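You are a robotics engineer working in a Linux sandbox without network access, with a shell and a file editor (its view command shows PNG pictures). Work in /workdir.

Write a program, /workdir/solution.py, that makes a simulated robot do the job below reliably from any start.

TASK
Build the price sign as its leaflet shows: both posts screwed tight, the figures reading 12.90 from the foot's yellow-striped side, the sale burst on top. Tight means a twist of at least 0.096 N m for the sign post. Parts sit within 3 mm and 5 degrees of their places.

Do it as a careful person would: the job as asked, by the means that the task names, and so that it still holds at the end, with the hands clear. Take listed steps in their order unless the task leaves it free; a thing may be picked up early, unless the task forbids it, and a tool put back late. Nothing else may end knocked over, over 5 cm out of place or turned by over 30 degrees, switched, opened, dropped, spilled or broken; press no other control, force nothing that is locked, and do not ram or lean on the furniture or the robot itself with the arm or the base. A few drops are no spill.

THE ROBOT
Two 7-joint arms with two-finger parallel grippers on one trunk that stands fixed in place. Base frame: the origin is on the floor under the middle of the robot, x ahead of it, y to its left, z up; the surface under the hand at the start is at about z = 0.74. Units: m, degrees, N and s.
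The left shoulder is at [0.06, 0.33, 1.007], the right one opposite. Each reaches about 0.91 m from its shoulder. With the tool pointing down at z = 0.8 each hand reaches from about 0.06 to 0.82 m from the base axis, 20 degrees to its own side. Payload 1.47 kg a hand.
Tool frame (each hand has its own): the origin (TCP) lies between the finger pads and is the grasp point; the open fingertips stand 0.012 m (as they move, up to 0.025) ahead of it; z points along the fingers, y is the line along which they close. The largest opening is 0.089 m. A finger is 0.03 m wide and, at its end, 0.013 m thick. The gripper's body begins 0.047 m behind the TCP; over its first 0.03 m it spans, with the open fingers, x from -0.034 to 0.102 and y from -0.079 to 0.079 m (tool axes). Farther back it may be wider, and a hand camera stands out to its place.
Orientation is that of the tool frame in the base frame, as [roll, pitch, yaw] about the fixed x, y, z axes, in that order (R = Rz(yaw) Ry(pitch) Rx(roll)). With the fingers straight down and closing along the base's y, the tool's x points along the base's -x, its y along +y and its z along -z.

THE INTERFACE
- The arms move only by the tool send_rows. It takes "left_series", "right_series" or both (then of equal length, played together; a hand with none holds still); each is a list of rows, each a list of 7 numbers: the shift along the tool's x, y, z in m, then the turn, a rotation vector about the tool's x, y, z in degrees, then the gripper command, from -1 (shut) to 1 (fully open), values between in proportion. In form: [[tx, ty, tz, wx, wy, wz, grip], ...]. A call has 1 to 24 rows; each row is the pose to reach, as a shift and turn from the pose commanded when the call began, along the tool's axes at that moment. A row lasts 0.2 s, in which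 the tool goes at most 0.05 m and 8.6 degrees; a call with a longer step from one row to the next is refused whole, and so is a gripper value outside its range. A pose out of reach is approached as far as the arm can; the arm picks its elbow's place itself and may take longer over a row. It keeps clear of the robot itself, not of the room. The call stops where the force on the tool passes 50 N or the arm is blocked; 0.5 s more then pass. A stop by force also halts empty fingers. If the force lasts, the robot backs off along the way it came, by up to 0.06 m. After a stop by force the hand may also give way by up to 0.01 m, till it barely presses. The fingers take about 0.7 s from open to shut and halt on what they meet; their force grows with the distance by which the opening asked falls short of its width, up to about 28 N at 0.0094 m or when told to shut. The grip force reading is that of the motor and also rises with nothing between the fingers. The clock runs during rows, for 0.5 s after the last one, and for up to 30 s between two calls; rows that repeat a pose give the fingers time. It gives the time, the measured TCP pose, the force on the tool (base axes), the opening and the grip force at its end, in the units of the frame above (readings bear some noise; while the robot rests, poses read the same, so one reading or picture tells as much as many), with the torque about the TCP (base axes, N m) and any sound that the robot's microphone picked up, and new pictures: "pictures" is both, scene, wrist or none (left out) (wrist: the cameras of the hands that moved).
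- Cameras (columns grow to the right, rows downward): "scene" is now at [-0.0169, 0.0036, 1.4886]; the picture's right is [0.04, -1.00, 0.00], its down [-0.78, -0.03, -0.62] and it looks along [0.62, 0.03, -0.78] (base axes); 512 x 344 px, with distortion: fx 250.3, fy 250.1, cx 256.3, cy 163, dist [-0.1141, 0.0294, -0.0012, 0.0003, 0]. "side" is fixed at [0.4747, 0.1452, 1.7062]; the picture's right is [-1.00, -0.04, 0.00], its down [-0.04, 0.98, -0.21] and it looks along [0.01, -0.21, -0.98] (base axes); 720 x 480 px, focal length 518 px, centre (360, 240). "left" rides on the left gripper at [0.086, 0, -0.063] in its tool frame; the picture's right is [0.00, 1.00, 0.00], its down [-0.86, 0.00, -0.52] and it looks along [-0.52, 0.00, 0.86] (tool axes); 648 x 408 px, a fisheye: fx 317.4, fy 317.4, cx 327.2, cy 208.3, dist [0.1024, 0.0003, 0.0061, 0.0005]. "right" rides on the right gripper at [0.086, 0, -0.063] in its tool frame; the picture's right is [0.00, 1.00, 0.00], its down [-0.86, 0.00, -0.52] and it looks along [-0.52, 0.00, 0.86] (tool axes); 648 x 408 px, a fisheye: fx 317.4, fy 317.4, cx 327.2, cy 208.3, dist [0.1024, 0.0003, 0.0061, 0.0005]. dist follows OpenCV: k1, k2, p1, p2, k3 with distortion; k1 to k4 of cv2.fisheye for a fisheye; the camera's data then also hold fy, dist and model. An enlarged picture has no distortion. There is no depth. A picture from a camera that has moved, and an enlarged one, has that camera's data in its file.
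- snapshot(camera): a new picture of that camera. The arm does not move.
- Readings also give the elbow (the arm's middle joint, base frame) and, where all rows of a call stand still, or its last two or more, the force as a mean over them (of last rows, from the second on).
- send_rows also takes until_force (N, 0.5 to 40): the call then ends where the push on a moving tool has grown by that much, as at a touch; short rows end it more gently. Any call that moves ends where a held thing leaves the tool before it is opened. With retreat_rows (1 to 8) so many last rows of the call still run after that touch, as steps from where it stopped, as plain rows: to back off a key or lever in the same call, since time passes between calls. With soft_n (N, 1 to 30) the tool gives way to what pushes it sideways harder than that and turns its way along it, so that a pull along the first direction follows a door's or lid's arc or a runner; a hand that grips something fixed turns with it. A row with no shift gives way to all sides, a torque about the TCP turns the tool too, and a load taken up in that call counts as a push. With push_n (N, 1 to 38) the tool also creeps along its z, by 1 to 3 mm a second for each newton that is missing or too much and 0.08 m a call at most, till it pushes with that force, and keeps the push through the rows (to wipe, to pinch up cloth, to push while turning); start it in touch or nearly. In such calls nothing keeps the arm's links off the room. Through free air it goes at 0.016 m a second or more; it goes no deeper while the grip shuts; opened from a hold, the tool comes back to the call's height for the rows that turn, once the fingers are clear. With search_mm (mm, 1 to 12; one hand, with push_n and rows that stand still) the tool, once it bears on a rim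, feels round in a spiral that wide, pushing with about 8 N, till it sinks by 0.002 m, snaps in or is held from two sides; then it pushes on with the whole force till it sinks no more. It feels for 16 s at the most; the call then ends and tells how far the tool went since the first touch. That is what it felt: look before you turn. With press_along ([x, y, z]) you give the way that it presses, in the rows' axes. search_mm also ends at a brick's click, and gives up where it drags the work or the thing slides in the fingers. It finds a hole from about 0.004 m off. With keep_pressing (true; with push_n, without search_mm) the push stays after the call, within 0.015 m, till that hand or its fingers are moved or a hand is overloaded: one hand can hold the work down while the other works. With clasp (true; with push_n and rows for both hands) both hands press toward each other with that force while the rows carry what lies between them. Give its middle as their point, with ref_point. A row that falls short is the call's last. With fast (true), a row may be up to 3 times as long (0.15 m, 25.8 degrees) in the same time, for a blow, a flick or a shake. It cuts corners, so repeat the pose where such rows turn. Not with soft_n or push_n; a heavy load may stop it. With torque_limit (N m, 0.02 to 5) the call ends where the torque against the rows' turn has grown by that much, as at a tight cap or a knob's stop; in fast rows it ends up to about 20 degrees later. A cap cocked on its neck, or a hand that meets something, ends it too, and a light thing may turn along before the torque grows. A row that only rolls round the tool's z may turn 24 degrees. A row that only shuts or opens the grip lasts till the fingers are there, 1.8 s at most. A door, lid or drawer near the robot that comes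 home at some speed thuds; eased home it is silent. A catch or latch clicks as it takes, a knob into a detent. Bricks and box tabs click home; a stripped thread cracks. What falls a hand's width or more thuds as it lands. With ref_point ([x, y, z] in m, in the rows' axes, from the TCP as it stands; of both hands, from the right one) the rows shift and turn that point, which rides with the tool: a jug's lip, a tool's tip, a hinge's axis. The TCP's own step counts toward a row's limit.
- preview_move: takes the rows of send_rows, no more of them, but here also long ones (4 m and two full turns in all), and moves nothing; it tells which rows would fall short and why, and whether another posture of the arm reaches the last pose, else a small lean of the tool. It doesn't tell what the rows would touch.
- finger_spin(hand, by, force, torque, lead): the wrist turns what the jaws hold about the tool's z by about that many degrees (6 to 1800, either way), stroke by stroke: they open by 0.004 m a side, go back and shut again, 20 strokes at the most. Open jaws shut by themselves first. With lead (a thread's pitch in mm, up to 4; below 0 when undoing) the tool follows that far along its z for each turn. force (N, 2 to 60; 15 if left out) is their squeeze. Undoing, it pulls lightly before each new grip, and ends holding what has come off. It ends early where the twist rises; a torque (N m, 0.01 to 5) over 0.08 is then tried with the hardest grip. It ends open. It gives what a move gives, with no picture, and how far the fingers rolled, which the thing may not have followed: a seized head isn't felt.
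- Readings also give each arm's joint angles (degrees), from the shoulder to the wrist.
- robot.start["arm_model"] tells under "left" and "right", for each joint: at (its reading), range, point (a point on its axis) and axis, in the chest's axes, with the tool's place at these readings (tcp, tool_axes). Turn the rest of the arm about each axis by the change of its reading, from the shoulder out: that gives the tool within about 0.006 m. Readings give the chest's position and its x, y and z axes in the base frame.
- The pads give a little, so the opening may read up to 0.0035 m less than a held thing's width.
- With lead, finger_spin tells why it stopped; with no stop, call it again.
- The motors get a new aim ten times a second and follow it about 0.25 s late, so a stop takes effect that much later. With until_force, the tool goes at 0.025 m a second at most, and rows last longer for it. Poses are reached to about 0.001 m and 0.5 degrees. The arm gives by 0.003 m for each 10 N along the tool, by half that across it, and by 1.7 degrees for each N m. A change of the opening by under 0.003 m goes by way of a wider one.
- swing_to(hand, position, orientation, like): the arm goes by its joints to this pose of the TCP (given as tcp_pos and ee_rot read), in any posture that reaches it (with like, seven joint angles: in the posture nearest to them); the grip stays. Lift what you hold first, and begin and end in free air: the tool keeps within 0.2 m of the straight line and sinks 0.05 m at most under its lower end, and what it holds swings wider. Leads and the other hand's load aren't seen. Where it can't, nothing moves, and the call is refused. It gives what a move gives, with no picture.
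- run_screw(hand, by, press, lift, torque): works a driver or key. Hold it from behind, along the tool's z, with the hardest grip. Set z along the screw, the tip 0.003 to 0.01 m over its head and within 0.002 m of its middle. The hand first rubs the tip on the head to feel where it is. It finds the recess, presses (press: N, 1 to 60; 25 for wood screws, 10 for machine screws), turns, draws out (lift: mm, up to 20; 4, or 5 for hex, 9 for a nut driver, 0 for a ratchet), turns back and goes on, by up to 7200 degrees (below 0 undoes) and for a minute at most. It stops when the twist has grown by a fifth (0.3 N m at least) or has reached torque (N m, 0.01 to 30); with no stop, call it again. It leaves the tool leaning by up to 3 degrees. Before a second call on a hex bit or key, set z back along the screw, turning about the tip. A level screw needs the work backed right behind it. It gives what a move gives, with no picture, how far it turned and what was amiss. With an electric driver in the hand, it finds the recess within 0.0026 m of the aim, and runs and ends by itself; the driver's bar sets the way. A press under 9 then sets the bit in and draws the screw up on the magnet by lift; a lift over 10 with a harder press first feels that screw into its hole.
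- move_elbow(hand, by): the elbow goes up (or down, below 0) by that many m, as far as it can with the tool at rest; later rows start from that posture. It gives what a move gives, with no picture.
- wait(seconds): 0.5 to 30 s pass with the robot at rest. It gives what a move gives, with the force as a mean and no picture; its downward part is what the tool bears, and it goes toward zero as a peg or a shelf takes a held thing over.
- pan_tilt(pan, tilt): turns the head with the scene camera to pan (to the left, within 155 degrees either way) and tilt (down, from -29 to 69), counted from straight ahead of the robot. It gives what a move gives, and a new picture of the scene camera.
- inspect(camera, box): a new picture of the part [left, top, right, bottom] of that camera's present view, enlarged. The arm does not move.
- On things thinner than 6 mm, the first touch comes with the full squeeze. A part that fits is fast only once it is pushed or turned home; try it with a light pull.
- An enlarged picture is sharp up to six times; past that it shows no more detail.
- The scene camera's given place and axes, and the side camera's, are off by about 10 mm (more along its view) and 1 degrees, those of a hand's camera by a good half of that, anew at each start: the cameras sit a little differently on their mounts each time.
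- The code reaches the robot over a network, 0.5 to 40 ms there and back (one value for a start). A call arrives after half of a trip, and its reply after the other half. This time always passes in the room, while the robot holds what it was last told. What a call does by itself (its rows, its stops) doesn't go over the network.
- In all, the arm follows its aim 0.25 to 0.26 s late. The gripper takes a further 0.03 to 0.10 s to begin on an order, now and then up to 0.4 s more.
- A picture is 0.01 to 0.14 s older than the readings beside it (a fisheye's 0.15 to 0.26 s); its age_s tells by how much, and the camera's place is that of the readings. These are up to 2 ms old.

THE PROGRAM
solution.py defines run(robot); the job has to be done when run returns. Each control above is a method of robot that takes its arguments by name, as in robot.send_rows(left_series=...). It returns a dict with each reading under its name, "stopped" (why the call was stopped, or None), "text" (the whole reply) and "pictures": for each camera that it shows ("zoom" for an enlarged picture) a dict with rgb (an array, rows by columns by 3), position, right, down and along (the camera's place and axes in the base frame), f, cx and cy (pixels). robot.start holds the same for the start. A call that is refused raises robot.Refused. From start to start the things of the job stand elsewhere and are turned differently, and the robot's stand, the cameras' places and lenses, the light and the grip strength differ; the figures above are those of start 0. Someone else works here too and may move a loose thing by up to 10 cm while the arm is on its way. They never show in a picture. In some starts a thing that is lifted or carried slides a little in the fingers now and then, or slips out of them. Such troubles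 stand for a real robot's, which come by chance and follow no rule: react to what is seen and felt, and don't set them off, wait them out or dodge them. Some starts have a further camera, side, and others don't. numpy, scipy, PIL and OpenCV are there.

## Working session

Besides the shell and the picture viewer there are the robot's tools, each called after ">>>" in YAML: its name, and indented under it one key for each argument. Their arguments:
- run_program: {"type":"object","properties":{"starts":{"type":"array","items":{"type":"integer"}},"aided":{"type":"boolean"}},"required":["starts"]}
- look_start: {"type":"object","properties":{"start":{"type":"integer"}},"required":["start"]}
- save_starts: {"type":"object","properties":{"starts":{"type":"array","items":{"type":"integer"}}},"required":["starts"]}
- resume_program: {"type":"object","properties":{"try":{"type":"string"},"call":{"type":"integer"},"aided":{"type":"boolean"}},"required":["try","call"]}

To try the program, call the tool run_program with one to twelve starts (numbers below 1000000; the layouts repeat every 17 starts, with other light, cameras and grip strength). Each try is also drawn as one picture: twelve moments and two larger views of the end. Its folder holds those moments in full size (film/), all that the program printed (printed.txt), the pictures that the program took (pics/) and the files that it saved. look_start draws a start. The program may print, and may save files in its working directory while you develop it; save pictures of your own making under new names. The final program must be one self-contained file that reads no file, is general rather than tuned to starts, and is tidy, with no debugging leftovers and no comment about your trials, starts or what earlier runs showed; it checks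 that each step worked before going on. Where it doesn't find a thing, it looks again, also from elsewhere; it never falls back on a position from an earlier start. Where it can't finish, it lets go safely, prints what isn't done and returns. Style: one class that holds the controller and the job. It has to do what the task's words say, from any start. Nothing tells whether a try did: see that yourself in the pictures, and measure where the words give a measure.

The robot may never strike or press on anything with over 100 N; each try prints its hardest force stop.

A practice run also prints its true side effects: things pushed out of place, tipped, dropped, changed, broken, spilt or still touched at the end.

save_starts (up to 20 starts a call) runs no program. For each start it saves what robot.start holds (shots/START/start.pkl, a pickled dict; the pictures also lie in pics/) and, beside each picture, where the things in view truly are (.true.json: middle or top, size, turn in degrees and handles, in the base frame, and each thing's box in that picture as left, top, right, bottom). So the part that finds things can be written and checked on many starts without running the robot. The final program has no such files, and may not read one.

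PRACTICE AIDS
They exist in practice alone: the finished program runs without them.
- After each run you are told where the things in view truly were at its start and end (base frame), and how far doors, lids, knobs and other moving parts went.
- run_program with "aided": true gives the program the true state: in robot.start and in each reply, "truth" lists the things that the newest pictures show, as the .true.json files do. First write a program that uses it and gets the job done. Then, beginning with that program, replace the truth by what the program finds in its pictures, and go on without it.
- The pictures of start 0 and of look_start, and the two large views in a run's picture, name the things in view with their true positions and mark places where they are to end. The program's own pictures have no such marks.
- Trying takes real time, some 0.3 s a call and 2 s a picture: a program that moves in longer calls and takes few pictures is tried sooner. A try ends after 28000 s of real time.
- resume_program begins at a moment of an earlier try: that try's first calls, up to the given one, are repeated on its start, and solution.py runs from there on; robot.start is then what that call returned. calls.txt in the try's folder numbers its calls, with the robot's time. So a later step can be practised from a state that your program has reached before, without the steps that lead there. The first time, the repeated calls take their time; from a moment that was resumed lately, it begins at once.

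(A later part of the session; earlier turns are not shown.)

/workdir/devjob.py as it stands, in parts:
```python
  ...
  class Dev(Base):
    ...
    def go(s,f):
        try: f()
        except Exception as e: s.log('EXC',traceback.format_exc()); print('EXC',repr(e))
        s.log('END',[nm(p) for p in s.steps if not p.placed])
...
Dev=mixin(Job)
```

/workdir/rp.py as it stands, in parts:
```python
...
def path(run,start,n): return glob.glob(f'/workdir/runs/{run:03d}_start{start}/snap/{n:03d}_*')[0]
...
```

```bash
cd /workdir && cat ctl.py eye.py
```

```text
from see import *


class Controller:
    def __init__(self, robot):
        self.robot = robot
        self.now = robot.start
        chest = np.array(self.now["chest position"])
        self.arms = {hand: Record(
            at=np.array(model["at"]), range=np.array(model["range"]), points=model["point"] + chest,
            axes=model["axis"] / np.linalg.norm(model["axis"], axis=1, keepdims=True), tcp=model["tcp"] + chest,
            tool=Rotation.from_matrix(np.transpose(model["tool_axes"])).as_matrix())
            for hand, model in robot.start["arm_model"].items()}
        self.lenses = {camera: Record(f=picture["f"], centre=np.array([picture["cx"], picture["cy"]]), size=picture["rgb"].shape[1::-1])
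                       for camera, picture in robot.start["pictures"].items()}
        self.mounts = {camera: np.eye(4) for camera in ("scene", *HANDS)}
        self.opening = dict.fromkeys(HANDS, FULL_OPENING)
        self.hand, self.load, self.head, self.overview = HANDS[0], None, None, None
        self.things, self.steps, self.within_reach = [], [], False

    # Moving the arms

    def call(self, name, **arguments):
        reply = getattr(self.robot, name)(**arguments)
        if "left_tcp_pos" in reply:
            self.now = reply
        if self.load:
            part = self.load.part
            part.pose = self.tool() @ inverse(self.load.grasp)
            if abs(self.reading("gripper_width") - self.load.width) > 0.0038:
                part.pose = shift(z=TABLE - apply(part.pose, part.kind.corners)[:, 2].min()) @ part.pose
                part.lost, self.load = True, None
                raise Mishap(f"the {part.kind.name} slipped out of the fingers")
        return reply

    def reading(self, name, hand=None):
        return np.array(self.now[f"{hand or self.hand}_{name}"])

    def tool(self, hand=None):
        pose = shift(*self.reading("tcp_pos", hand))
        pose[:3, :3] = Rotation.from_euler("xyz", self.reading("ee_rot", hand), degrees=True).as_matrix()
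        return pose

    def rows(self, path, **options):
        """Sends the poses as rows; returns why the call was stopped, if it was."""
        back, grip = inverse(self.tool()), 2 * self.opening[self.hand] / FULL_OPENING - 1
        series = [[float(v) for v in (*(back @ pose)[:3, 3], *turn_of(back @ pose), grip)] for pose in path]
        return self.call("send_rows", **{self.hand + "_series": series}, **options)["stopped"]

    def line(self, goal, step=0.02, **options):
        path = between(self.tool(), goal, step) + [goal]
        for first in range(0, len(path), 24):
            stopped = self.rows(path[first:first + 24], **options)
            if stopped:
                return stopped
        return None

    def rise(self, height):
        self.line(shift(z=height) @ self.tool(), 0.01)

    def settle(self, goal):
        """Goes straight to the goal and takes out what error is left."""
        for _ in range(3):
            distance, angle = gap(self.tool(), goal)
            if distance < 0.0006 and angle < 0.5:
                break
            self.line(goal, 0.012)

    def jaws(self, opening):
        self.opening[self.hand] = min(opening, FULL_OPENING)
        self.rows([self.tool()] * 2)
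        return self.reading("gripper_width")

    def swing(self, goal):
        """Goes to the goal by the joints, or straight where the arm finds no such way."""
        angles = arm_solve(self.arms[self.hand], goal[None])[0][0]
        orientation = Rotation.from_matrix(goal[:3, :3]).as_euler("xyz", degrees=True)
        try:
            reply = self.call("swing_to", hand=self.hand, position=goal[:3, 3].tolist(), orientation=orientation.tolist(), like=angles.tolist())
            return reply["stopped"] or self.rows([self.tool()])
        except self.robot.Refused:
            return self.line(goal)

    def travel(self, goal):
        """Takes the hand to the goal, as high over the things on the table as is needed."""
        arm, start = self.arms[self.hand], self.tool()

        def raised(pose, rise):
            inward = (arm.points[0] - pose[:3, 3]) * (1, 1, 0)
            return shift(*inward * max(0, rise - 0.04) * 0.6) @ shift(z=rise) @ pose

        def room(rises):
            first, last = raised(start, rises[0]), raised(goal, rises[1])
            ends, spare = arm_solve(arm, np.array([first, last]))
            if spare[1] < 0 or (rises[0] and spare[0] < 0):
                return -1
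            if not rises[0]:
                ends[0] = self.reading("joint angles")
            legs = arm_solve(arm, np.array(between(start, first, 0.02) + between(goal, last, 0.02)))[0]
            on_arc, on_legs = (np.min(self.clearance(self.hand, angles, self.opening[self.hand], load=self.load))
                               for angles in (np.linspace(*ends, 40), legs))
            return min(on_arc, on_legs + 0.02)

        rooms = {}
        for rises in sorted(product((0, 0.04, 0.09, 0.15), repeat=2), key=sum):
            rooms[rises] = room(rises)
            if rooms[rises] > 0.025:
                break
        rises = max(rooms, key=lambda rises: rooms[rises] - 0.02 * sum(rises))
        if rises[0]:
            self.line(raised(start, rises[0]))
        if not self.swing(raised(goal, rises[1])) and rises[1]:
            self.line(goal)
        distance, angle = gap(self.tool(), goal)
        if distance > 0.015 or angle > 6:
            raise Mishap(f"the {self.hand} hand did not get there")

    def rest_pose(self, hand):
        side = 1 if hand == "left" else -1
        return hand_pose((0.25, 0.36 * side, 1.08), -120 * side)

    def park(self):
        if gap(self.tool(), self.rest_pose(self.hand))[0] > 0.02:
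            self.travel(self.rest_pose(self.hand))

    def use(self, hand):
        """Makes this the working hand, unless the other one holds a part; the other one gets out of the way."""
        if hand != self.hand and not self.load:
            self.park()
            self.hand = hand

    # Room and reach

    def others(self, *parts):
        """The things whose places are known, without these."""
        return [thing for thing in self.things if not thing.lost and not any(thing is part for part in parts)]

    def distances(self, points, without=(), table=True):
        """Distance of each point from the table and the things on it."""
        nearest = points[..., 2] - TABLE if table else np.full(points.shape[:-1], np.inf)
        for thing in self.others(*without, self.load and self.load.part):
            near = np.linalg.norm(points - middle_of(thing), axis=-1) < thing.kind.radius + 0.11
            local = apply(inverse(thing.pose), points[near])[:, None]
            beyond = np.maximum(thing.kind.boxes[:, 0] - local, local - thing.kind.boxes[:, 1])
            nearest[near] = np.minimum(nearest[near], np.linalg.norm(np.maximum(beyond, 0), axis=-1).min(1))
        return nearest

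    def clearance(self, hand, angles, opening, target=None, load=None):
        """For each posture, the room round the fingers and their load, and round the hand and arm."""
        joints, _, tools = arm_chain(self.arms[hand], angles)
        fingers, body = hand_spheres(opening)
        if load:
            corners = apply(inverse(load.grasp), load.part.kind.corners)
            fingers = np.vstack([fingers, np.c_[corners, np.zeros(len(corners))]])
        near, far = (balls[:, :3] @ tools[:, :3, :3].transpose(0, 2, 1) + tools[:, None, :3, 3] for balls in (fingers, body))
        share = np.linspace(0, 1, 6)[:, None]
        forearm = joints[:, 3:4] * (1 - share) + joints[:, 5:6] * share
        return ((self.distances(near, [target]) - fingers[:, 3]).min(1),
                np.minimum((self.distances(far) - body[:, 3]).min(1), self.distances(forearm).min(1) - 0.07))

    def strain(self, hand, poses, opening, target=None, margin=0.0, load=None):
        """What it costs to put the tool at each pose: endless where it is out of reach or would collide."""
        angles, spare = arm_solve(self.arms[hand], poses)
        cost, reached = np.full(len(poses), np.inf), spare > 0
        if reached.any():
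            fingers, body = np.array(self.clearance(hand, angles[reached], opening, target, load)) - margin
            tight = ramp(fingers, 0.004, 0) + 2 * ramp(body, 0.03, 0) ** 2 + ramp(spare[reached], 25, 0) ** 2
            cost[reached] = np.where((fingers > 0) & (body > 0.002), tight, np.inf)
        return cost
from ctl import *


class Eyes(Controller):
    # Taking pictures

    def turn_head(self, pan, tilt):
        picture = self.call("pan_tilt", pan=pan, tilt=tilt)["pictures"]["scene"]
        self.head = shift(*picture["position"])
        self.head[:3, :3] = Rotation.from_matrix(np.transpose([picture[axis] for axis in ("right", "down", "along")])).as_matrix()

    def robot_solids(self, hand, camera):
        """Solids that enclose what the camera can see of this arm."""
        fingers, body = hand_spheres(self.reading("gripper_width", hand))
        groups = [fingers[fingers[:, 1] * side > 0] for side in (-1, 1)] + [ball[None] for ball in body if camera != hand or ball[0] < 0.05]
        rays = np.array([ray for ray in product((-1, 0, 1), repeat=3) if any(ray)])
        rays = 1.15 * rays / np.linalg.norm(rays, axis=1, keepdims=True)
        solids = [apply(self.tool(hand), np.vstack([ball[:3] + ball[3] * rays for ball in group])) for group in groups]
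        if camera == "scene":
            joints = arm_chain(self.arms[hand], self.reading("joint angles", hand)[None])[0][0]
            solids += [np.vstack([joints[k] + 0.075 * rays for k in link]) for link in ((1, 3), (3, 5))]
        return solids

    def view(self, camera, point, radius):
        """An enlarged picture of what lies within the radius of the point."""
        pose = (self.head if camera == "scene" else self.tool(camera) @ HAND_CAMERA) @ self.mounts[camera]
        lens, local = self.lenses[camera], apply(inverse(pose), point)
        aside = np.hypot(*local[:2]) + 1e-9
        angle = np.arctan2(aside, local[2])
        half = max(45, lens.f * np.arctan(radius / np.linalg.norm(local)))
        pixel = np.clip(lens.centre + lens.f * angle * (1 + 0.15 * angle ** 2) * local[:2] / aside, 0, lens.size)
        box = [int(edge) for corner in (pixel - half, pixel + half) for edge in np.clip(corner, 0, lens.size)]
        picture = self.call("inspect", camera=camera, box=box)["pictures"]["zoom"]
        rgb = np.ascontiguousarray(picture["rgb"], np.uint8)
        view = Record(rgb=rgb, tints=tints(rgb), camera=pose, f=picture["f"], centre=np.array([picture["cx"], picture["cy"]]))
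        solids = [solid for hand in HANDS if camera in ("scene", hand) for solid in self.robot_solids(hand, camera)]
        ahead = [project(view, solid) for solid in solids if apply(inverse(pose), solid)[:, 2].min() > 0.01]
        view.free = cv2.erode(~silhouette(rgb.shape[:2], ahead), np.ones((5, 5)), borderValue=0)
        return view

    def views_of(self, thing, count, distance=0.21, radius=None, taken=()):
        """Pictures of the thing by the working hand, from sides that differ from each other and from those taken."""
        point, views = middle_of(thing), []
        ways = np.array(list(product(range(0, 360, 20), (32, 47, 60, 72), (0, 0.07, 0.15))))
        poses = np.array([view_pose(point, azimuth, elevation, distance + extra) for azimuth, elevation, extra in ways])
        cameras = (poses @ HAND_CAMERA)[:, :3, 3]
        sights = unit(cameras - point)
        marks = apply(thing.pose, np.vstack([solid for solids in looks_of(thing.kind, thing.pose).values() for solid in solids]))
        costs = self.strain(self.hand, poses, self.reading("gripper_width") if self.load else FULL_OPENING, margin=0.025, load=self.load)
        costs += 14 * ways[:, 2] + 0.7 * (ways[:, 1] < 40)
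        for index in np.flatnonzero(np.isfinite(costs)):
            costs[index] += 5 * hidden(cameras[index], marks, self.others(thing)).mean()
        while len(views) < count and np.isfinite(costs).any():
            alike = [3 * ramp(sights @ unit(view.camera[:3, 3] - point), 0.45, 1) ** 2 for view in [*taken, *views]]
            front = 1.5 * ramp(sights @ thing.pose[:3, 1], -0.5, -0.2) * (thing.kind is TILE and not alike)
            index = np.argmin(costs + sum(alike) + front + np.array([gap(self.tool(), pose)[1] for pose in poses]) / 400)
            costs[index] = np.inf
            self.travel(poses[index])
            if self.opening[self.hand] < FULL_OPENING and not self.load:
                self.jaws(FULL_OPENING)
            views.append(self.view(self.hand, point, radius or thing.kind.radius + 0.05))
        return views

    # Finding things

    def guesses(self, views, thing, point, radius, step, count, heights=(0,)):
        """Likely poses of the thing within the radius of the point, best first."""
        kind, found = thing.kind, []
        views = [without_lookalikes(view, kind, self.others(thing)) for view in views]
        pitch = min(15, np.degrees(6 * step / min(kind.radius, 0.25)))
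        for attitude, height in product(kind.attitudes, heights):
            poses = [shift(*point[:2], TABLE + height) @ turn(z=a) @ attitude for a in np.arange(0, 360, pitch)]
            for _, pose in search(views, kind, poses, radius, step, count):
                spot = pose @ inverse(attitude)
                found += search(views, kind, [spot @ turn(z=a * pitch / 2) @ attitude for a in range(-3, 4)], 7 * step, 0.6 * step)
        return sorted(found, key=lambda guess: -guess[0])

    def head_guesses(self, thing, least):
        """Likely poses of the thing as the head sees it: looking ahead, then to either side."""
        for pan, side in ((0, 0), (25, 0.25), (-25, -0.25)):
            self.turn_head(pan, 48)
            point = np.array([0.55, side, TABLE])
            for score, pose in self.guesses([self.view("scene", point, 0.6)], thing, point, 0.45, 0.004, 3)[:3]:
                if score > least:
                    yield pose

    def spot(self, thing, least=0.45):
        """Takes the thing's place from the head's overview, or from a new look if that doesn't show it."""
        thing.lost = True
        score, thing.pose = self.guesses([self.overview], thing, (0.55, 0), 0.45, 0.004, 3)[0]
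        if score < least:
            thing.pose = next(self.head_guesses(thing, 0.8 * least), None)
        if thing.pose is None:
            raise Mishap(f"the {thing.kind.name} is not to be seen")
        thing.lost = False

    def calibrate(self, hand):
        """Finds how the hand's camera sits on its mount, from pictures of the foot, the rail and the rack."""
        self.use(hand)
        marks, views = [self.foot, self.rail, self.rack], []
        for thing, count, distance in ((self.rack, 3, 0.22), (self.rail, 1, 0.3), (self.foot, 1, 0.32), (self.foot, 2, 0.23)):
            views += self.views_of(thing, count, distance, 0.65 * distance, views[-1:])
        before = self.foot.pose[:3, 3] + self.rail.pose[:3, 3]
        self.mounts[hand] = self.mounts[hand] @ adjust(views, marks[:2], self.others(), ON_TABLE, (80, 60, 40, 24), mount_spread=(7, 7, 7, 0.4, 0.4, 0.4))
        self.rack.pose = shift(*(self.foot.pose[:3, 3] + self.rail.pose[:3, 3] - before) / 2) @ self.rack.pose
        self.mounts[hand] = self.mounts[hand] @ adjust(views, marks, self.others(), ON_TABLE, (30, 20, 12, 6, 3, 3), mount_spread=(7, 7, 7, 1, 1, 1))
        if min(agreement(views, thing, self.others())[0] for thing in marks) < 0.5:
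            self.mounts[hand] = np.eye(4)
            raise Mishap("the pictures of the table disagree")
        return views

    def read_rack(self, views):
        """The figure on each tile of the rack; the rack is turned so that its front is the printed side."""
        readings = []
        for flip in RACK.flips:
            poses = [self.rack.pose @ flip @ shift(x, 0, HOLDER_FLOOR) for x in RACK_SLOTS]
            table = np.array([[legibility(views, pose, figure, self.others()) for pose in poses] for figure in STROKES])
            rows, columns = linear_sum_assignment(-table)
            readings.append((min(score for figure, score in zip(STROKES, table[rows, columns]) if figure in SOCKETS),
                             {figure: poses[column] for figure, column in zip(STROKES, columns)}))
        score, poses = max(readings, key=lambda reading: reading[0])
        if score < 0.55:
            raise Mishap("the figures cannot be read")
        return poses

    def survey(self):
        """Finds all things on the table and calibrates the three cameras on them."""
        def thing(kind, pose=None, **traits):
            self.things.append(Record(kind=kind, pose=pose, lost=pose is None, placed=False, doubted=False, **traits))
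            return self.things[-1]

        for self.hand in HANDS:
            self.park()
        self.things = []
        self.turn_head(0, 48)
        self.overview = self.view("scene", (0.55, 0, TABLE), 0.6)
        self.leaflet, self.rack, self.foot, self.rail, self.stand, self.holder = map(thing, (LEAFLET, FULL_RACK, FOOT, RAIL, FULL_STAND, FULL_HOLDER))
        for found in self.things:
            self.spot(found, 0.25 if found is self.holder else 0.45)
        views = [view for hand in HANDS[::-1] for view in self.calibrate(hand)]
        marks = [self.foot, self.rail, self.rack]
        for chosen, reaches in ((marks[:2], (24, 16, 10)), (marks, (6, 4, 3))):
            self.mounts["scene"] = self.mounts["scene"] @ adjust([self.overview], chosen, self.others(), (0,) * 6, reaches, mount_spread=(7, 7, 12, 1, 1, 1))
        self.spot(self.leaflet)
        adjust([self.overview], [self.leaflet], self.others(), ON_TABLE, (4, 3))
        self.spot(self.stand)
        self.spot(self.holder, 0.25)
        for found in (self.holder, self.stand):
            self.locate(found)
        self.stand.pose = shift(*self.stand.pose[:2, 3], TABLE) @ turn(z=yaw_of(self.stand.pose))
        self.park()
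        self.turn_head(0, 48)
        views += [self.view("scene", apply(self.rack.pose, (x, 0, 0.04)), 0.12) for x in (-0.1, 0.1)]
        self.tiles = {figure: thing(TILE, pose, figure=figure) for figure, pose in self.read_rack(views).items()}
        self.posts = [thing(POST, self.holder.pose @ shift(x, 0, HOLDER_FLOOR)) for x in PEGS]
        self.burst = thing(BURST, self.stand.pose @ shift(z=HOLDER_FLOOR))
        self.rack.kind, self.holder.kind, self.stand.kind = RACK, HOLDER, STAND

    def seat_of(self, part):
        return part.base.pose @ part.seat

    def berths(self, part):
        """The free places of the part's holder."""
        holder, places = {TILE.name: (self.rack, RACK_SLOTS), POST.name: (self.holder, PEGS),
                          BURST.name: (self.stand, [0])}.get(part.kind.name, (self.rack, []))
        spots = [holder.pose @ shift(x, 0, HOLDER_FLOOR) for x in places]
        return [spot for spot in spots if all(np.linalg.norm(middle_of(other) - apply(spot, other.kind.middle)) > 0.02
                                              for other in self.others(part) if other.kind is part.kind)]

    def sockets(self, part):
        """All places that hold the part upright: in its holder, and in the sign as far as that is built."""
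        like = [step for step in self.steps if step.kind is part.kind and (step is part or not step.placed)]
        seats = [self.seat_of(step) for step in like if step.base is self.foot or step.base.placed]
        return self.berths(part) + seats + [shift(z=THREAD) @ seat for seat in seats if part.kind is POST]

    def fit(self, views, thing, start, reaches):
        """The thing's outline fitted to the views from this start, and set into the place or on the level that it is at."""
        kind, others, trial = thing.kind, self.others(thing), Record(kind=thing.kind, pose=start)
        if not kind.grasps:
            adjust(views, [trial], others, (25, 25, 0, kind.play, 0, 4), reaches, start)
        else:
            standing_post = kind is POST and start[2, 2] > 0.7
            adjust(views, [trial], others, ANYHOW[:3] + (0,) * 3 if standing_post else ANYHOW, reaches)
            if kind is POST:
                trial.pose = unrolled(trial.pose)
            places = [place @ flip for place in self.sockets(thing) for flip in kind.flips if sits(kind, trial.pose, place @ flip)]
            if places:
                trial.pose = min(places, key=lambda place: np.linalg.norm(place[:3, 3] - trial.pose[:3, 3]))
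                adjust(views, [trial], others, (2, 2, 0, kind.play, 0, kind is RAIL), (8, 4, 3), trial.pose)
            elif (level := levelled(kind, trial.pose)) is not None:
                trial.pose = level
                adjust(views, [trial], others, (3, 3, 0, 0, 0, 0 if standing_post else 3), (4, 3))
        twin = any(other.kind is kind and np.linalg.norm(middle_of(other) - middle_of(trial)) < 0.012 for other in others)
        trial.share, trial.evidence = (0, -np.inf) if twin else agreement(views, trial, others)
        return trial

    def accept(self, views, thing, trial):
        """Takes over the measured pose; a tile is turned the way that its figure shows."""
        thing.pose, thing.lost = trial.pose, False
        if thing.kind is TILE:
            scores = [legibility(views, trial.pose @ flip, thing.figure, self.others(thing)) for flip in TILE.flips]
            thing.pose = trial.pose @ TILE.flips[np.argmax(np.add(scores, (0.02, 0, 0, 0)))]
        if thing is self.foot:
            for part in self.steps:
                part.pose = self.seat_of(part) if part.placed else part.pose

    def examine(self, thing):
        """Measures the thing from close by; False if it isn't near where it was thought to be."""
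        views = self.views_of(thing, 2)
        if len(views) < 2:
            self.use(HANDS[self.hand == "left"])
            views = self.views_of(thing, 2)
        if not views:
            return False
        best = self.fit(views, thing, thing.pose, (24, 12, 6, 3))
        if best.share < 0.6 or thing.lost:
            views += self.views_of(thing, 1, 0.24, thing.kind.radius + 0.09, views)
            point = middle_of(thing)
            starts = [pose for _, pose in self.guesses(views, thing, point, 0.06, 0.002, 2, (0, 0.016) if thing.kind.grasps else (0,))[:6]]
            starts += [place for place in self.sockets(thing) if np.linalg.norm(place[:3, 3] - point) < 0.15]
            trials = [self.fit(views, thing, start, (36, 24, 16, 10, 6, 3)) for start in [thing.pose] + starts]
            best = max(trials, key=lambda trial: trial.evidence)
        if best.share < 0.42:
            return False
        self.accept(views, thing, best)
        return True

    def sweep_guesses(self, thing):
        """Likely poses of the thing in pictures that the hands take of the whole work area."""
        for v, u in product((0.22, 0.07), (0, -0.17, 0.17, 0.34)):
            spot = Record(kind=TILE, pose=self.rack.pose @ shift(u, v))
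            self.use(min(HANDS, key=lambda hand: np.linalg.norm(self.arms[hand].points[0] - spot.pose[:3, 3])))
            for view in self.views_of(spot, 2, 0.3, 0.2):
                for score, pose in self.guesses([view], thing, spot.pose[:3, 3], 0.16, 0.0025, 1)[:2]:
                    if score > 0.35:
                        yield pose

    def locate(self, thing):
        """Measures the thing; if it isn't where it was, looks for it with the head and then with the hands."""
        if not thing.lost and self.examine(thing):
            return
        thing.lost, thing.placed = True, False
        last = thing.pose
        self.park()
        for guesses in (self.head_guesses(thing, 0.35), [last], self.sweep_guesses(thing)):
            for thing.pose in guesses:
                if self.examine(thing):
                    return
        raise Unfinished(f"the {thing.kind.name} cannot be found")

    def confirm(self, thing):
        """Checks, in a picture from where the hand is, that the thing has stayed in its place, and refines that."""
        view = self.view(self.hand, middle_of(thing), thing.kind.radius + 0.04)
        trial, others = Record(kind=thing.kind, pose=thing.pose), self.others(thing)
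        adjust([view], [trial], others, (4, 4, 0, 0, 0, 2))
        share = agreement([view], trial, others)[0]
        thing.doubted = share < (0.25 if thing.doubted else 0.62) or gap(trial.pose, thing.pose)[0] > 0.004
        if thing.doubted:
            raise Mishap(f"the {thing.kind.name} is not where it was")
        self.accept([view], thing, trial)

    def gauge(self):
        """Measures how far the held part has slid and turned between the fingers; False if the picture doesn't show it."""
        load, tool = self.load, self.tool()
        kind, others = load.part.kind, self.others(load.part)
        views, trials = [without_lookalikes(self.view(self.hand, middle_of(load.part), kind.radius + 0.04), kind, others)], []
        pads = tool @ shift(z=FINGERTIP - 0.01) @ turn(y=np.degrees(np.arctan2(-tool[2, 0], -tool[2, 2])))
        swivel = 0.1 if load.firm and kind is not RAIL else 5
        for slide, angle in product((0, 0.004, 0.008, 0.012, 0.016, 0.02, 0.024), (0, -8, 8) if swivel > 1 else (0,)):
            trial = Record(kind=kind, pose=pads @ turn(y=angle) @ inverse(pads) @ shift(z=-slide) @ load.part.pose)
            adjust(views, [trial], others, (0.3, 0.7, 2, 0, swivel, 0), pivot=pads)
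            trial.share, trial.evidence = agreement(views, trial, others)
            trials.append(trial)
        most = max(trial.evidence for trial in trials)
        best = next(trial for trial in trials if trial.evidence >= most - 0.08 * abs(most) - 1)
        if best.share > 0.5:
            grasp = inverse(best.pose) @ tool
            load.grasp = grasp @ shift(y=(inverse(grasp) @ load.grasp)[1, 3])
        return best.share > 0.5
```

```bash
cd /workdir && cat see.py devjob.py juggle.py lg.sh jg.sh rp.py feas.py ed.py solution.py
```

```text
from geo import *


# Pictures. A view is an enlarged picture with the pose of its camera.

def tints(rgb):
    """How much each pixel looks like each material, from 0 to 255."""
    logs = np.log(cv2.GaussianBlur(rgb.astype(np.float32), (0, 0), 0.8) + 4)
    warm, sunny, light = logs[..., 0] - logs[..., 1], logs[..., 1] - logs[..., 2], logs.mean(2)
    table = (np.abs(warm - 0.26) < 0.18) & (np.abs(sunny - 0.43) < 0.22)
    if not table.any():
        table = ~table
    warm, sunny, light = (value + usual - np.median(value[table]) for value, usual in ((warm, 0.22), (sunny, 0.4), (light, 0)))
    red = ramp(warm, 0.45, 0.85) * ramp(warm - sunny, -0.1, 0.2)
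    yellow = ramp(sunny - warm, 0.4, 0.9) * ramp(warm, -0.25, -0.1)
    grey = ramp(warm + sunny, 0.52, 0.22) * ramp(warm, -0.35, -0.2) * ramp(warm, 0.35, 0.2)
    wood = ramp(warm + sunny, 0.3, 0.5) * ramp(sunny, 0.1, 0.25) * ramp(warm, 0, 0.1) * (1 - red) * (1 - yellow)
    pale, dark = grey * ramp(light, -0.5, -0.1), grey * ramp(light, 0.3, -0.1)
    return {name: np.uint8(255 * tint) for name, tint in
            dict(red=red, yellow=yellow, grey=grey, wood=wood, pale=pale, dark=dark, ink=1 - pale).items()}


def project(view, points):
    local = apply(inverse(view.camera), points)
    return np.clip(view.f * local[..., :2] / np.maximum(local[..., 2:], 1e-3) + view.centre, -2e4, 2e4)


def sample(image, pixels):
    pixels = np.float32(pixels).reshape(len(pixels), -1, 2)
    return np.float32(cv2.remap(image, pixels, None, cv2.INTER_LINEAR)) / 255


def silhouette(shape, pieces):
    mask = np.zeros(shape, np.uint8)
    for pixels in pieces:
        cv2.fillConvexPoly(mask, cv2.convexHull(np.int32(np.round(pixels * 8))), 255, shift=3)
    return mask


def without_lookalikes(view, kind, others):
    """The view with the leaflet, and whatever has the tint of this kind of thing, left out."""
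    solids = [apply(other.pose, solid) for other, tint in product(others, kind.looks)
              for solid in (other.kind.solids[:1] if other.kind is LEAFLET else looks_of(other.kind, other.pose).get(tint, []))]
    covered = silhouette(view.free.shape, [project(view, solid) for solid in solids])
    return Record(**dict(vars(view), free=view.free & ~cv2.dilate(covered, np.ones((7, 7)))))


def behind(eye, points, pose, boxes):
    """Which points lie behind or inside one of the boxes."""
    start = apply(inverse(pose), points)
    way = apply(inverse(pose), eye) - start + 1e-9
    way /= np.linalg.norm(way, axis=1, keepdims=True)
    low, high = ((boxes[:, side] + inset - start[:, None]) / way[:, None] for side, inset in ((0, 5e-4), (1, -5e-4)))
    return (np.maximum(low, high).min(2) > np.maximum(np.minimum(low, high).max(2), 0)).any(1)


def hidden(eye, points, things):
    return np.any([behind(eye, points, thing.pose, thing.kind.boxes) for thing in things], 0)


def outline(view, solids):
    """Points along the solids' outline in the view, with the outward directions in the picture."""
    pieces = [project(view, solid) for solid in solids]
    points, normals = [np.zeros((0, 3))], [np.zeros((0, 2))]
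    for solid, pixels in zip(solids, pieces):
        ring = cv2.convexHull(np.float32(pixels), returnPoints=False)[:, 0]
        for first, second in zip(ring, np.roll(ring, -1)):
            way = pixels[second] - pixels[first]
            length = np.hypot(*way)
            if 3 < length < 4000:
                count = int(np.ceil(length / 9))
                points.append(solid[first] + (np.arange(count)[:, None] + 0.5) / count * (solid[second] - solid[first]))
                normals.append(np.tile(way[::-1] * (1, -1) / length, (count, 1)))
    points, normals = np.vstack(points), np.vstack(normals)
    if len(points):
        outer = sample(silhouette(view.free.shape, pieces), project(view, points) + 2.5 * normals)[:, 0] < 0.3
        points, normals = points[outer], normals[outer]
    return points, normals


def edge_offsets(view, tint, pixels, normals, reach):
    """How far out from each pixel the tint ends, and how clearly."""
    steps = np.arange(-reach - 6, reach + 6.1, 0.5)
    lines = [np.clip(pixels[:, None] + steps[:, None] * normals[:, None] + normals[:, None, ::-1] * (side, -side),
                     0, np.array(view.free.shape[::-1]) - 1) for side in (-1.5, 0, 1.5)]
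    share, colour, free = (np.mean([sample(image, line) for line in lines], 0) for image in (view.tints[tint], view.rgb, view.free))
    contrast = (share[:, 7:-17] - share[:, 17:-7]) * free[:, 7:-17] * free[:, 17:-7]
    best = np.argmax(contrast * np.exp(-0.5 * (steps[12:-12] / reach) ** 2), 1)
    change = np.linalg.norm(np.gradient(colour, axis=1), axis=2)
    rows = np.arange(len(pixels))[:, None]
    peak = best + 7 + np.argmax(change[rows, best[:, None] + 7 + np.arange(11)], 1)
    near = peak[:, None] + np.arange(-4, 5)
    weight = np.maximum(change[rows, near] - 0.4 * change[rows, peak[:, None]], 1e-9)
    return np.average(steps[near], 1, weight), contrast[rows[:, 0], best]


def edges(view, part, others, reach):
    """The visible points of the part's outline, and where the picture has them.

    Each row holds a point, the pixels by which it moves outward for a metre along each axis,
    its offset in pixels and the contrast of the edge found."""
    rows, eye = [np.zeros((0, 8))], view.camera[:3, 3]
    for tint, solids in looks_of(part.kind, part.pose).items():
        points, normals = outline(view, [apply(part.pose, solid) for solid in solids])
        if not len(points):
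            continue
        pixels = project(view, points)
        seen = (sample(view.free, pixels)[:, 0] > 0.9) & (points[:, 2] >= TABLE + part.kind.shade)
        unlike = [not any(solid is shown for shown in solids) for solid in part.kind.solids]
        seen &= ~hidden(eye, points, [thing for thing in others if thing is not part])
        seen &= ~behind(eye, points, part.pose, part.kind.boxes[unlike])
        if seen.any():
            points, normals, pixels = points[seen], normals[seen], pixels[seen]
            slope = np.stack([((project(view, points + step) - pixels) * normals).sum(1) for step in 1e-5 * np.eye(3)], 1) / 1e-5
            rows.append(np.column_stack([points, slope, *edge_offsets(view, tint, pixels, normals, reach)]))
    return np.vstack(rows)


def agreement(views, part, others):
    """The share of the part's visible outline that the views bear out, and the weight of that evidence."""
    found = np.vstack([edges(view, part, others, 2) for view in views])
    borne_out = np.sum(ramp(found[:, 7], 0.1, 0.35) * ramp(np.abs(found[:, 6]), 3.5, 2))
    return borne_out / (len(found) + 3), borne_out - 0.35 * len(found)


# How many millimetres and degrees a thing is likely to be off: along and about x, y and z.
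ON_TABLE = (25, 25, 0, 0, 0, 4)
ANYHOW = (10, 10, 10, 12, 12, 12)


def nudge(change):
    return shift(*change[:3] / 1000) @ turn(*change[3:])


def leverage(frame, found):
    """The pixels by which each edge moves for a millimetre along, and a degree about, the frame's axes."""
    arm, slope = found[:, :3] - frame[:3, 3], found[:, 3:6]
    return np.hstack([slope @ frame[:3, :3] / 1000, np.radians(np.cross(arm, slope) @ frame[:3, :3])])


def adjust(views, parts, others, spread, reaches=(16, 8, 4, 3), pivot=None, mount_spread=(0,) * 6):
    """Moves the parts, and the camera on its mount, till the outlines fit the views. Returns the camera's move.

    The spreads say how many millimetres and degrees each is likely to be off: along and about the pivot's axes,
    or else the base's axes through its middle."""
    spreads = np.r_[np.tile(spread, len(parts)), mount_spread] + 1e-4
    total, mount = np.zeros(len(spreads)), np.eye(4)
    for reach in reaches:
        frames = [shift(*middle_of(part)) if pivot is None else pivot for part in parts]
        slopes, offsets = [], []
        for view, (index, part) in product(views, enumerate(parts)):
            found = edges(view, part, others, reach)
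            found = found[found[:, 7] > 0.25]
            slope = np.zeros((len(found), len(parts) + 1, 6))
            slope[:, index], slope[:, -1] = leverage(frames[index], found), -leverage(view.camera, found)
            slopes.append(slope.reshape(-1, len(spreads)))
            offsets.append(found[:, 6])
        slopes, offsets, step = np.vstack(slopes), np.concatenate(offsets), np.zeros(len(spreads))
        for scale in reach * np.array([1, 0.5, 0.3, 0.2, 0.2]):
            weighted = 0.3 * slopes.T / (scale ** 2 + (offsets - slopes @ step) ** 2)
            step = np.linalg.solve(weighted @ slopes + np.diag(spreads ** -2), weighted @ offsets - total / spreads ** 2)
        total += step
        *moves, camera_move = (nudge(change) for change in step.reshape(-1, 6))
        for part, frame, move in zip(parts, frames, moves):
            part.pose = frame @ move @ inverse(frame) @ part.pose
        for view in views:
            view.camera = view.camera @ camera_move
        mount = mount @ camera_move
    return mount


def search(views, kind, poses, radius, step, count=1):
    """Slides the poses, which differ by turns about the upright, as far as the radius; returns the best (score, pose) pairs."""
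    looks, span, ring = looks_of(kind, poses[0]), int(radius / step), np.ones((7, 7), np.uint8)
    corners = np.vstack([solid for solids in looks.values() for solid in solids])
    placed = np.vstack([apply(pose, corners) for pose in poses])
    middle = placed.mean(0)
    half = span + int(1.5 * np.linalg.norm(placed - middle, axis=1).max() / step) + 6
    grid = middle + step * np.dstack([*np.mgrid[-half:half + 1, -half:half + 1][::-1], np.zeros((2 * half + 1,) * 2)])
    scores = np.zeros((len(poses), len(looks), 2 * span + 1, 2 * span + 1), np.float32)
    for view in views:
        eye, pixels = view.camera[:3, 3], project(view, grid)
        free = sample(view.free, pixels)
        for layer, (tint, solids) in enumerate(looks.items()):
            share = sample(view.tints[tint], pixels) * free
            doubt = share + 0.4 * (1 - free)
            for score, pose in zip(scores[:, layer], poses):
                rays = [apply(pose, solid) - eye for solid in solids]
                pieces = [(eye + ray * (middle[2] - eye[2]) / np.minimum(ray[:, 2:], -0.01) - middle)[:, :2] / step + half for ray in rays]
                low = np.clip(np.int32(np.vstack(pieces).min(0)) - 4, span, 2 * half - span - 1)
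                high = np.clip(np.int32(np.vstack(pieces).max(0)) + 6, low + 1, 2 * half - span + 1)
                window = np.s_[low[1] - span:high[1] + span, low[0] - span:high[0] + span]
                inner = silhouette((high - low)[::-1], [piece - low for piece in pieces])
                for image, mask, sign in ((share, inner, 1), (doubt, cv2.dilate(inner, ring) - inner, -1)):
                    score += sign * cv2.matchTemplate(image[window], np.float32(mask / (mask.sum() + 1)), cv2.TM_CCORR)
    scores = np.maximum(scores / len(views), 0).prod(1) ** (1 / len(looks))
    best, results = scores.max(0), []
    for _ in range(count):
        row, column = np.unravel_index(best.argmax(), best.shape)
        results.append((best[row, column], shift((column - span) * step, (row - span) * step) @ poses[scores[:, row, column].argmax()]))
        cv2.circle(best, (int(column), int(row)), int(0.03 / step), -1, -1)
    return results


def legibility(views, pose, figure, others):
    """How well the front of a tile at that pose shows the figure: up to 1, and middling if no view shows the front."""
    across, up = np.meshgrid(np.arange(-13, 14), np.arange(17, 54))
    ink = cv2.polylines(np.zeros((4 * 37, 4 * 27), np.uint8), [4 * np.int32(STROKES[figure]) - (-54, 66)], False, 255, 18)
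    ink = cv2.resize(ink, (27, 37), interpolation=cv2.INTER_AREA).ravel()
    face, scores = np.column_stack([across.ravel(), np.full(across.size, -2.3), up.ravel()]) / 1000, []
    for view in views:
        eye, points = view.camera[:3, 3], apply(pose, face)
        sight = apply(inverse(pose), eye) - TILE.middle
        seen = (sample(view.free, project(view, points))[:, 0] > 0.9) & ~hidden(eye, points, others)
        if -sight[1] < 0.25 * np.linalg.norm(sight) or seen.mean() < 0.55:
            continue
        for x, z in product((-0.0015, 0, 0.0015), repeat=2):
            light = sample(view.rgb, project(view, apply(pose, face[seen] + (x, 0, z))))[:, 0].sum(1)
            contrast = light.std() / light.mean()
            scores.append(-np.corrcoef(light, ink[seen])[0, 1] * ramp(contrast, 0.1, 0.25) if contrast > 0.1 else 0)
    return max(scores, default=0.4)
"""Development wrapper: logs, compares with the truth when there is one, and keeps the vision inputs."""
import os
os.environ['OMP_NUM_THREADS']='1'
from job import *
import job,pickle,time,traceback,copy
cv2.setNumThreads(1)
np.set_printoptions(precision=1,suppress=True,linewidth=200)
NAMES={'5':'five','9':'nine','1':'one','0':'zero','7':'seven','2':'two'}
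KEY={'foot':'sign foot','rail':'figure rail','post':'sign post','burst':'sale burst'}
def nm(t): return t.kind.name+getattr(t,'figure','')
def pz(p): return f"{(p[:3,3]*1000).round(1)} yaw {yaw_of(p):.1f} z{p[2,:3].round(2).tolist()}"
def mixin(Base):
  class Dev(Base):
    def __init__(s,robot):
        s.f=open('log.txt','w'); s.fresh=[]; s.ncall=0; s.nsnap=0; s.lastviews=[]; super().__init__(robot)
    def log(s,*a): print(f"{s.now['t']:.0f} c{s.ncall} [{time.process_time():.0f}]",*a,file=s.f,flush=True)
    def call(s,name,**a):
        rb=s.robot
        class P:
            Refused=rb.Refused
            def __getattr__(p,n):
                def f(**k):
                    s.ncall+=1
                    try: r=getattr(rb,n)(**k)
                    except rb.Refused as e: s.log('  ! REFUSED',n,str(e)[:200]); raise
                    if r.get('pictures'): s.fresh=r.get('truth') or []
                    extra=[l[:150] for l in r['text'].split('\n') if not l.startswith(('t:','left','right','chest','head')) and 'as much as was asked' not in l]
                    if n not in('inspect','snapshot','pan_tilt') and extra: s.log('  !',n,extra)
                    return r
                return f
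        s.robot=P()
        try: return super().call(name,**a)
        finally: s.robot=rb
    def vs(s,t,pose=None):
        pose=t.pose if pose is None else pose
        k=f'figure {NAMES[t.figure]} tile' if t.kind is TILE and hasattr(t,'figure') else KEY.get(t.kind.name)
        c=[x for x in s.fresh if x['name']==k]
        if not c: return ''
        m=apply(pose,t.kind.middle); x=min(c,key=lambda x:np.linalg.norm(x['centre']-m)); d=(m-x['centre'])*1000
        if abs(pose[2,2])>.9: d=d@turn(z=yaw_of(pose))[:3,:3]
        sym=360 if t.kind in(TILE,FOOT) else 180
        dy=0 if t.kind is POST else (yaw_of(pose)-x['yaw']+sym/2)%sym-sym/2
        return f"| err {d} {dy:.1f} tilt {x['tilt']} z{x['foot_top_z']}"+(' <<<<<' if np.linalg.norm(d)>2.5 else '')
    def snap(s,tag,views,thing):
        s.nsnap+=1; os.makedirs('snap',exist_ok=True)
        vv=[Record(jpg=cv2.imencode('.png',v.rgb)[1],free=cv2.imencode('.png',v.free)[1],camera=v.camera,f=v.f,centre=v.centre) for v in views]
        st={k:v for k,v in s.__dict__.items() if k not in('robot','f','overview','now','lastviews')}
        st['now']={k:v for k,v in s.now.items() if k!='pictures'}
        pickle.dump(dict(tag=tag,views=vv,thing=thing,state=st),open(f'snap/{s.nsnap:03d}_{tag}_{nm(thing).replace(" ","")}.pkl','wb')); return s.nsnap
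    def view(s,*a):
        v=super().view(*a); s.lastviews.append(v); return v
    def traced(s,tag,thing,f):
        s.lastviews=[]; before=(thing.pose,thing.lost,s.load and s.load.grasp); r=f(); after=(thing.pose,thing.lost,s.load and s.load.grasp)
        thing.pose,thing.lost=before[:2]
        if s.load: s.load.grasp=before[2]
        n=s.snap(tag,s.lastviews,thing)
        thing.pose,thing.lost=after[:2]
        if s.load: s.load.grasp=after[2]
        return r,n
    def spot(s,t,*a):
        super().spot(t,*a); s.log('spot',nm(t),pz(t.pose),s.vs(t))
    def calibrate(s,h):
        v,n=s.traced('cal',s.foot,lambda:super(Dev,s).calibrate(h)); m=s.mounts[h]
        s.log('cal',n,h,len(v),m[:3,3]*1000,turn_of(m).round(2).tolist(),[round(float(agreement(v,t,s.others())[0]),2) for t in(s.foot,s.rail,s.rack)],s.vs(s.foot),s.vs(s.rail)); return v
    def read_rack(s,v):
        r=super().read_rack(v); s.log('rack',{f:(round(apply(inverse(s.rack.pose),p[:3,3])[0]/.067+2.5),round(float(legibility(v,p,f,s.others())),2)) for f,p in r.items()},'head',s.mounts['scene'][:3,3]*1000,turn_of(s.mounts['scene'])); return r
    def examine(s,t):
        r,n=s.traced('exam',t,lambda:super(Dev,s).examine(t))
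        s.log('exam',n,nm(t),s.hand[0],r,len(s.lastviews),'share %.2f'%agreement(s.lastviews,t,s.others(t))[0] if s.lastviews else '',pz(t.pose),s.vs(t)); return r
    def confirm(s,t):
        def f():
            try: super(Dev,s).confirm(t)
            except Mishap as e: return e
        p=t.pose; r,n=s.traced('conf',t,f)
        s.log('conf',n,nm(t),r,'share %.2f'%agreement(s.lastviews,t,s.others(t))[0],'moved %.1f %.1f'%(gap(p,t.pose)[0]*1000,gap(p,t.pose)[1]),s.vs(t))
        if r: raise r
    def gauge(s,c=''):
        t=s.load.part; g=s.load.grasp; r,n=s.traced('gauge',t,lambda:super(Dev,s).gauge()); d=g@inverse(s.load.grasp); p=s.tool()@inverse(s.load.grasp)
        s.log('gauge',n,nm(t),c,r,'share %.2f'%agreement(s.lastviews,Record(kind=t.kind,pose=p),s.others(t))[0],d[:3,3]*1000,turn_of(d),s.vs(t,p)); return r
    def take(s,t,m):
        s.log('TAKE',nm(t),m.hand,'cost %.1f'%m.cost,'final' if m.final else 'rest '+pz(m.goal),'firm' if m.grasp.firm else 'side','lean %.0f'%np.degrees(np.arccos(min(1,-m.grasp.pose[2,2])))); super().take(t,m)
    def jaws(s,o):
        w=super().jaws(o)
        if o==0: s.log('  shut',w,s.reading('wrist_force'))
        return w
    def line(s,g,*a,**k):
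        r=super().line(g,*a,**k)
        if r and 'until_force' in k: s.log('  touch %.1f above aim'%(1000*(s.tool()[2,3]-g[2,3])))
        return r
    def lower(s,t,m,p):
        g=p@s.load.grasp; r=super().lower(t,m,p); s.log('  lower',nm(t),r,'off',(s.tool()-g)[:3,3]@p[:3,:3]*1000); return r
    def check(s,t):
        r=super().check(t)
        if t.placed: s.log('PLACED',nm(t))
        return r
    def best_pull(s):
        p=super().best_pull(); s.log('PULL',s.hardship(s.foot.pose),s.stretch(s.foot.pose),p and (p.hand,p.way*1000,p.blocked,round(p.cost,1))); return p
    def go(s,f):
        try: f()
        except Exception as e: s.log('EXC',traceback.format_exc()); print('EXC',repr(e))
        s.log('END',[nm(p) for p in s.steps if not p.placed])
  return Dev
Dev=mixin(Job)
"""practice harness: drops parts on purpose and lets the job's own code fetch them"""
from devjob import *
class Juggle(Dev):
    def drop(s,part,rng):
        move=s.plan(part); s.use(move.hand); s.take(part,move)
        a=s.tool(); b=shift(z=part.kind.depth+HOVER)@part.real_seat@s.load.grasp
        t=rng.uniform(0.1,0.9); g=shift(*((b-a)[:3,3]*t))@shift(z=0.02)@a@turn(z=rng.uniform(-40,40))
        try: s.travel(g)
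        except Mishap:
            if not s.load: return
        s.log('DROP',nm(part),pz(part.pose))
        s.opening[s.hand]=s.load.width+0.004
        try:
            ld,s.load=s.load,None; s.rows([s.tool()@shift(*rng.normal(0,.004,3))@turn(*rng.normal(0,2.5,3))]); s.opening[s.hand]=0; s.rows([s.tool()]*3); s.load=ld; ld.width=1; s.rows([s.tool()])
        except Mishap as e: pass
    def juggle(s,names):
        rng=np.random.default_rng(int(os.getcwd().split('start')[-1]))
        s.survey(); s.lay_out()
        for p in s.steps: p.real_seat=s.foot.pose@(p.seat if p.base is s.foot else s.rail.seat@p.seat)
        by=dict(p=s.posts[0],q=s.posts[1],r=s.rail,b=s.burst,**s.tiles)
        for n in names:
            part=by[n]; trouble=True
            try:
                s.use(s.plan(part).hand); s.locate(part); s.drop(part,rng)
            except (Mishap,Unfinished) as e: s.log('MISHAP in drop',e)
            for i in range(9):
                try:
                    if trouble:
                        if not s.load: s.set_down()
                        s.rise(0.05); trouble=False
                    if not s.load:
                        s.locate(part)
                        if part.pose[2,2]>.9 and (part is s.rail or any(np.linalg.norm((b-part.pose)[:3,3])<.004 for b in s.berths(part))): s.log('RESCUED',nm(part),i); break
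                    move=s.plan(part,aside=True)
                    if np.isinf(move.cost): raise Unfinished('no plan')
                    s.use(move.hand)
                    if not s.load: s.take(part,move)
                    s.put(part,move)
                except (Mishap,s.robot.Refused) as e: s.log('MISHAP',e); trouble=True
                except Unfinished as e:
                    s.log('FAILED',nm(part),e); s.set_down(); s.rise(0.05); break
            else: s.log('FAILED',nm(part),'rounds'); s.set_down(); s.rise(0.05)
        s.park()
#!/bin/bash
# lg.sh run start [from-pattern]
sed -e 's/; the commanded pose is now the measured one//' -e 's/ z\[-\?0.0, -\?0.0, 1.0\]//' -e 's/ tilt 0 z\[[^]]*\]//g' -e 's/the \(left\|right\) tool went since the first touch/went/' -e 's/stopped in row [0-9]* (\(left\|right\) hand)//' -e 's/  */ /g' runs/$(printf %03d $1)_start$2/log.txt | grep -v "shut 0\|strokes" | cut -c1-${3:-190}
#!/bin/bash
for s in "${@:2}"; do echo "== $s"; ./lg.sh $1 $s 200 | awk '/DROP/{p=1} p{print} /RESCUED|FAILED/{p=0}' | grep -v "touch\|heard\|conf .* None" | sed -e 's/^[0-9]* c[0-9]* \[[0-9]*\] //' -e 's/\(\.[0-9]\)[0-9]*/\1/g' | cut -c1-165; done
"""replay of saved vision inputs"""
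import sys; sys.path.insert(0,'/workdir')
from devjob import *
import geo,glob
from show import montage
from dv import drawe
KINDS={v.name:v for v in vars(geo).values() if isinstance(v,Record) and hasattr(v,'solids')}
def path(run,start,n): return glob.glob(f'/workdir/runs/{run:03d}_start{start}/snap/{n:03d}_*')[0]
def load(f,cls=None):
    d=pickle.load(open(f,'rb')); j=object.__new__(cls or Job); j.__dict__.update(d['state'])
    for t in j.things+[d['thing']]: t.kind=KINDS[t.kind.name]
    vs=[]
    for v in d['views']:
        rgb=cv2.imdecode(v.jpg,1); vs.append(Record(rgb=rgb,tints=tints(rgb),free=cv2.imdecode(v.free,0),camera=v.camera,f=v.f,centre=v.centre))
    j.fresh=d['state'].get('fresh')
    return j,d['thing'],vs
def pic(v,t,others=(),reach=3):
    im=v.rgb.copy(); im[v.free==0]=im[v.free==0]*0.6+(0,0,70)
    return drawe(v,t,others,reach,im,1.3)
if __name__=='__main__':
    out,cols,w=sys.argv[1],int(sys.argv[2]),int(sys.argv[3]); ims=[]
    for a in sys.argv[4:]:
        r,s,ns=a.split(':')
        for n in ns.split(','):
            f=path(int(r),int(s),int(n)); j,t,vs=load(f)
            if 'gauge' in f: t=Record(kind=t.kind,pose=j.tool()@inverse(j.load.grasp))
            ims+=[(f'{s}:{n}',pic(v,t,j.others(t))) for v in vs]
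    montage(ims,cols,w,'/workdir/my/'+out)
from rp import *
import re,sys
class J(Job):
    def bare(s,p):
        l=apply(inverse(s.rack.pose),p); sg=np.sign(apply(inverse(s.rack.pose),s.foot.pose[:3,3])[1])
        sx=np.sign(apply(inverse(s.rack.pose),s.stand.pose[:3,3])[0])
        r=(l[...,1]*sg>-0.085)&(l[...,0]*sx<0.3)&(l[...,0]*sx>-0.3)
        return r.reshape(len(p),-1)
def states(kind):
    for d in sorted(glob.glob('/workdir/runs/01[56]_*')):
        if '016_start45' in d or '016_start38' in d: continue
        seen=set()
        for f in sorted(glob.glob(d+f'/snap/*exam_{kind}*')):
            j,t,_=load(f,J)
            k=[i for i,p in enumerate(j.steps) if p is t]
            if not k or k[0] in seen or j.load or t.lost: continue
            seen.add(k[0]); yield f,j,t
def fallen(j,t,rng):
    a=t.pose[:3,3]; b=j.seat_of(t)[:3,3]
    for _ in range(200):
        u=rng.choice([0,rng.uniform(),1],p=[.45,.35,.2]); c=a+(b-a)*u+rng.normal(0,.035,3)
        att=t.kind.attitudes[1]@turn(z=rng.choice([0,180]) if t.kind is not POST else 0)
        for h in (0,.016):
            p=shift(c[0],c[1],TABLE+h+.0002)@turn(z=rng.uniform(0,360))@att
            pts=np.vstack([np.array(list(product(*(np.linspace(l,hh,4) for l,hh in zip(*bx))))) for bx in t.kind.boxes])
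            if h and j.distances(apply(p,t.kind.middle[None]*(1,1,1))*(1,1,0)+(0,0,TABLE+.01),[x for x in j.things if x is not j.foot],table=False)[0]>0: continue
            if j.distances(apply(p,pts),[t],table=False).min()>0.0001 and j.bare(apply(p,pts)).all(): return p
if __name__=='__main__':
  rng=np.random.default_rng(int(sys.argv[2])); out=[]
  for f,j,t in states(sys.argv[1]):
    home=t.pose
    for k in range(int(sys.argv[3])):
        t.pose=home; p=fallen(j,t,rng); t.pose=p; t0=time.time(); m=j.plan(t)
        out.append(m.cost)
        if np.isinf(m.cost):
            tk=np.isfinite(j.grasp_costs(t,[p],t.kind.grasps)).sum()
            print(f.split('/')[-3],nm(t),'takes',tk,'foot frame',(inverse(j.foot.pose)@p@np.r_[t.kind.middle,1])[:3]*1000,'rack',(inverse(j.rack.pose)@p@np.r_[t.kind.middle,1])[:3]*1000,'%.1fs'%(time.time()-t0),flush=True)
  out=np.array(out); print(sys.argv[1],len(out),'inf',np.isinf(out).mean(),'two relays',(np.isfinite(out)&(out>22)).mean(),'last %.1fs'%(time.time()-t0))
def sub(f,a,b,n=1):
    s=open(f).read(); assert s.count(a)>=1,(f,a); assert n is None or s.count(a)==n,(f,a,s.count(a)); open(f,'w').write(s.replace(a,b))
def swap(f,start,end,new):
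    s=open(f).read(); i=s.index(start); j=s.index(end,i+1) if end else len(s); open(f,'w').write(s[:i]+new+s[j:])
import sys; sys.path.insert(0,'/workdir')
from juggle import *
def run(robot):
    d=Juggle(robot); d.go(lambda:d.juggle('19bp'))
```

```bash
cd /workdir && cat > build.py <<'EOF'
"""Joins the parts into one file."""
import re,sys
def rd(f): return open('/workdir/'+f).read()
def body(f):
    s=rd(f); return s[s.index('\n',s.index('\nclass ')+1)+1:].rstrip('\n')
see=rd('see.py'); see=see[see.index('# Pictures.'):]
out=rd('geo.py').rstrip('\n')+'\n\n\n'+see.rstrip('\n')+'\n\n\nclass SignBuilder:\n    """Drives the two arms, finds and measures the things, and builds the sign."""\n\n'
out+='\n\n'.join(body(f) for f in('ctl.py','eye.py','job.py'))+'\n\n\ndef run(robot):\n    SignBuilder(robot).run()\n'
out=re.sub(r'\n *self\.log\(.*','',out)
open(sys.argv[1] if len(sys.argv)>1 else '/workdir/solution.py','w').write(out)
print(len(out.split('\n')),'lines',len(out),'chars')
EOF
cat > devstub.py <<'EOF'
import sys; sys.path.insert(0,'/workdir')
from devjob import *
def run(robot):
    d=Dev(robot); d.go(d.run)
EOF
python build.py /tmp/sol_test.py && python -c "
import importlib.util as u; s=u.spec_from_file_location('s','/tmp/sol_test.py'); m=u.module_from_spec(s); s.loader.exec_module(m); print('ok')"; cp devstub.py solution.py; python -m pyflakes /tmp/sol_test.py 2>&1 | head
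```

```text
1309 lines 70405 chars
ok
python3.13: No module named pyflakes
```

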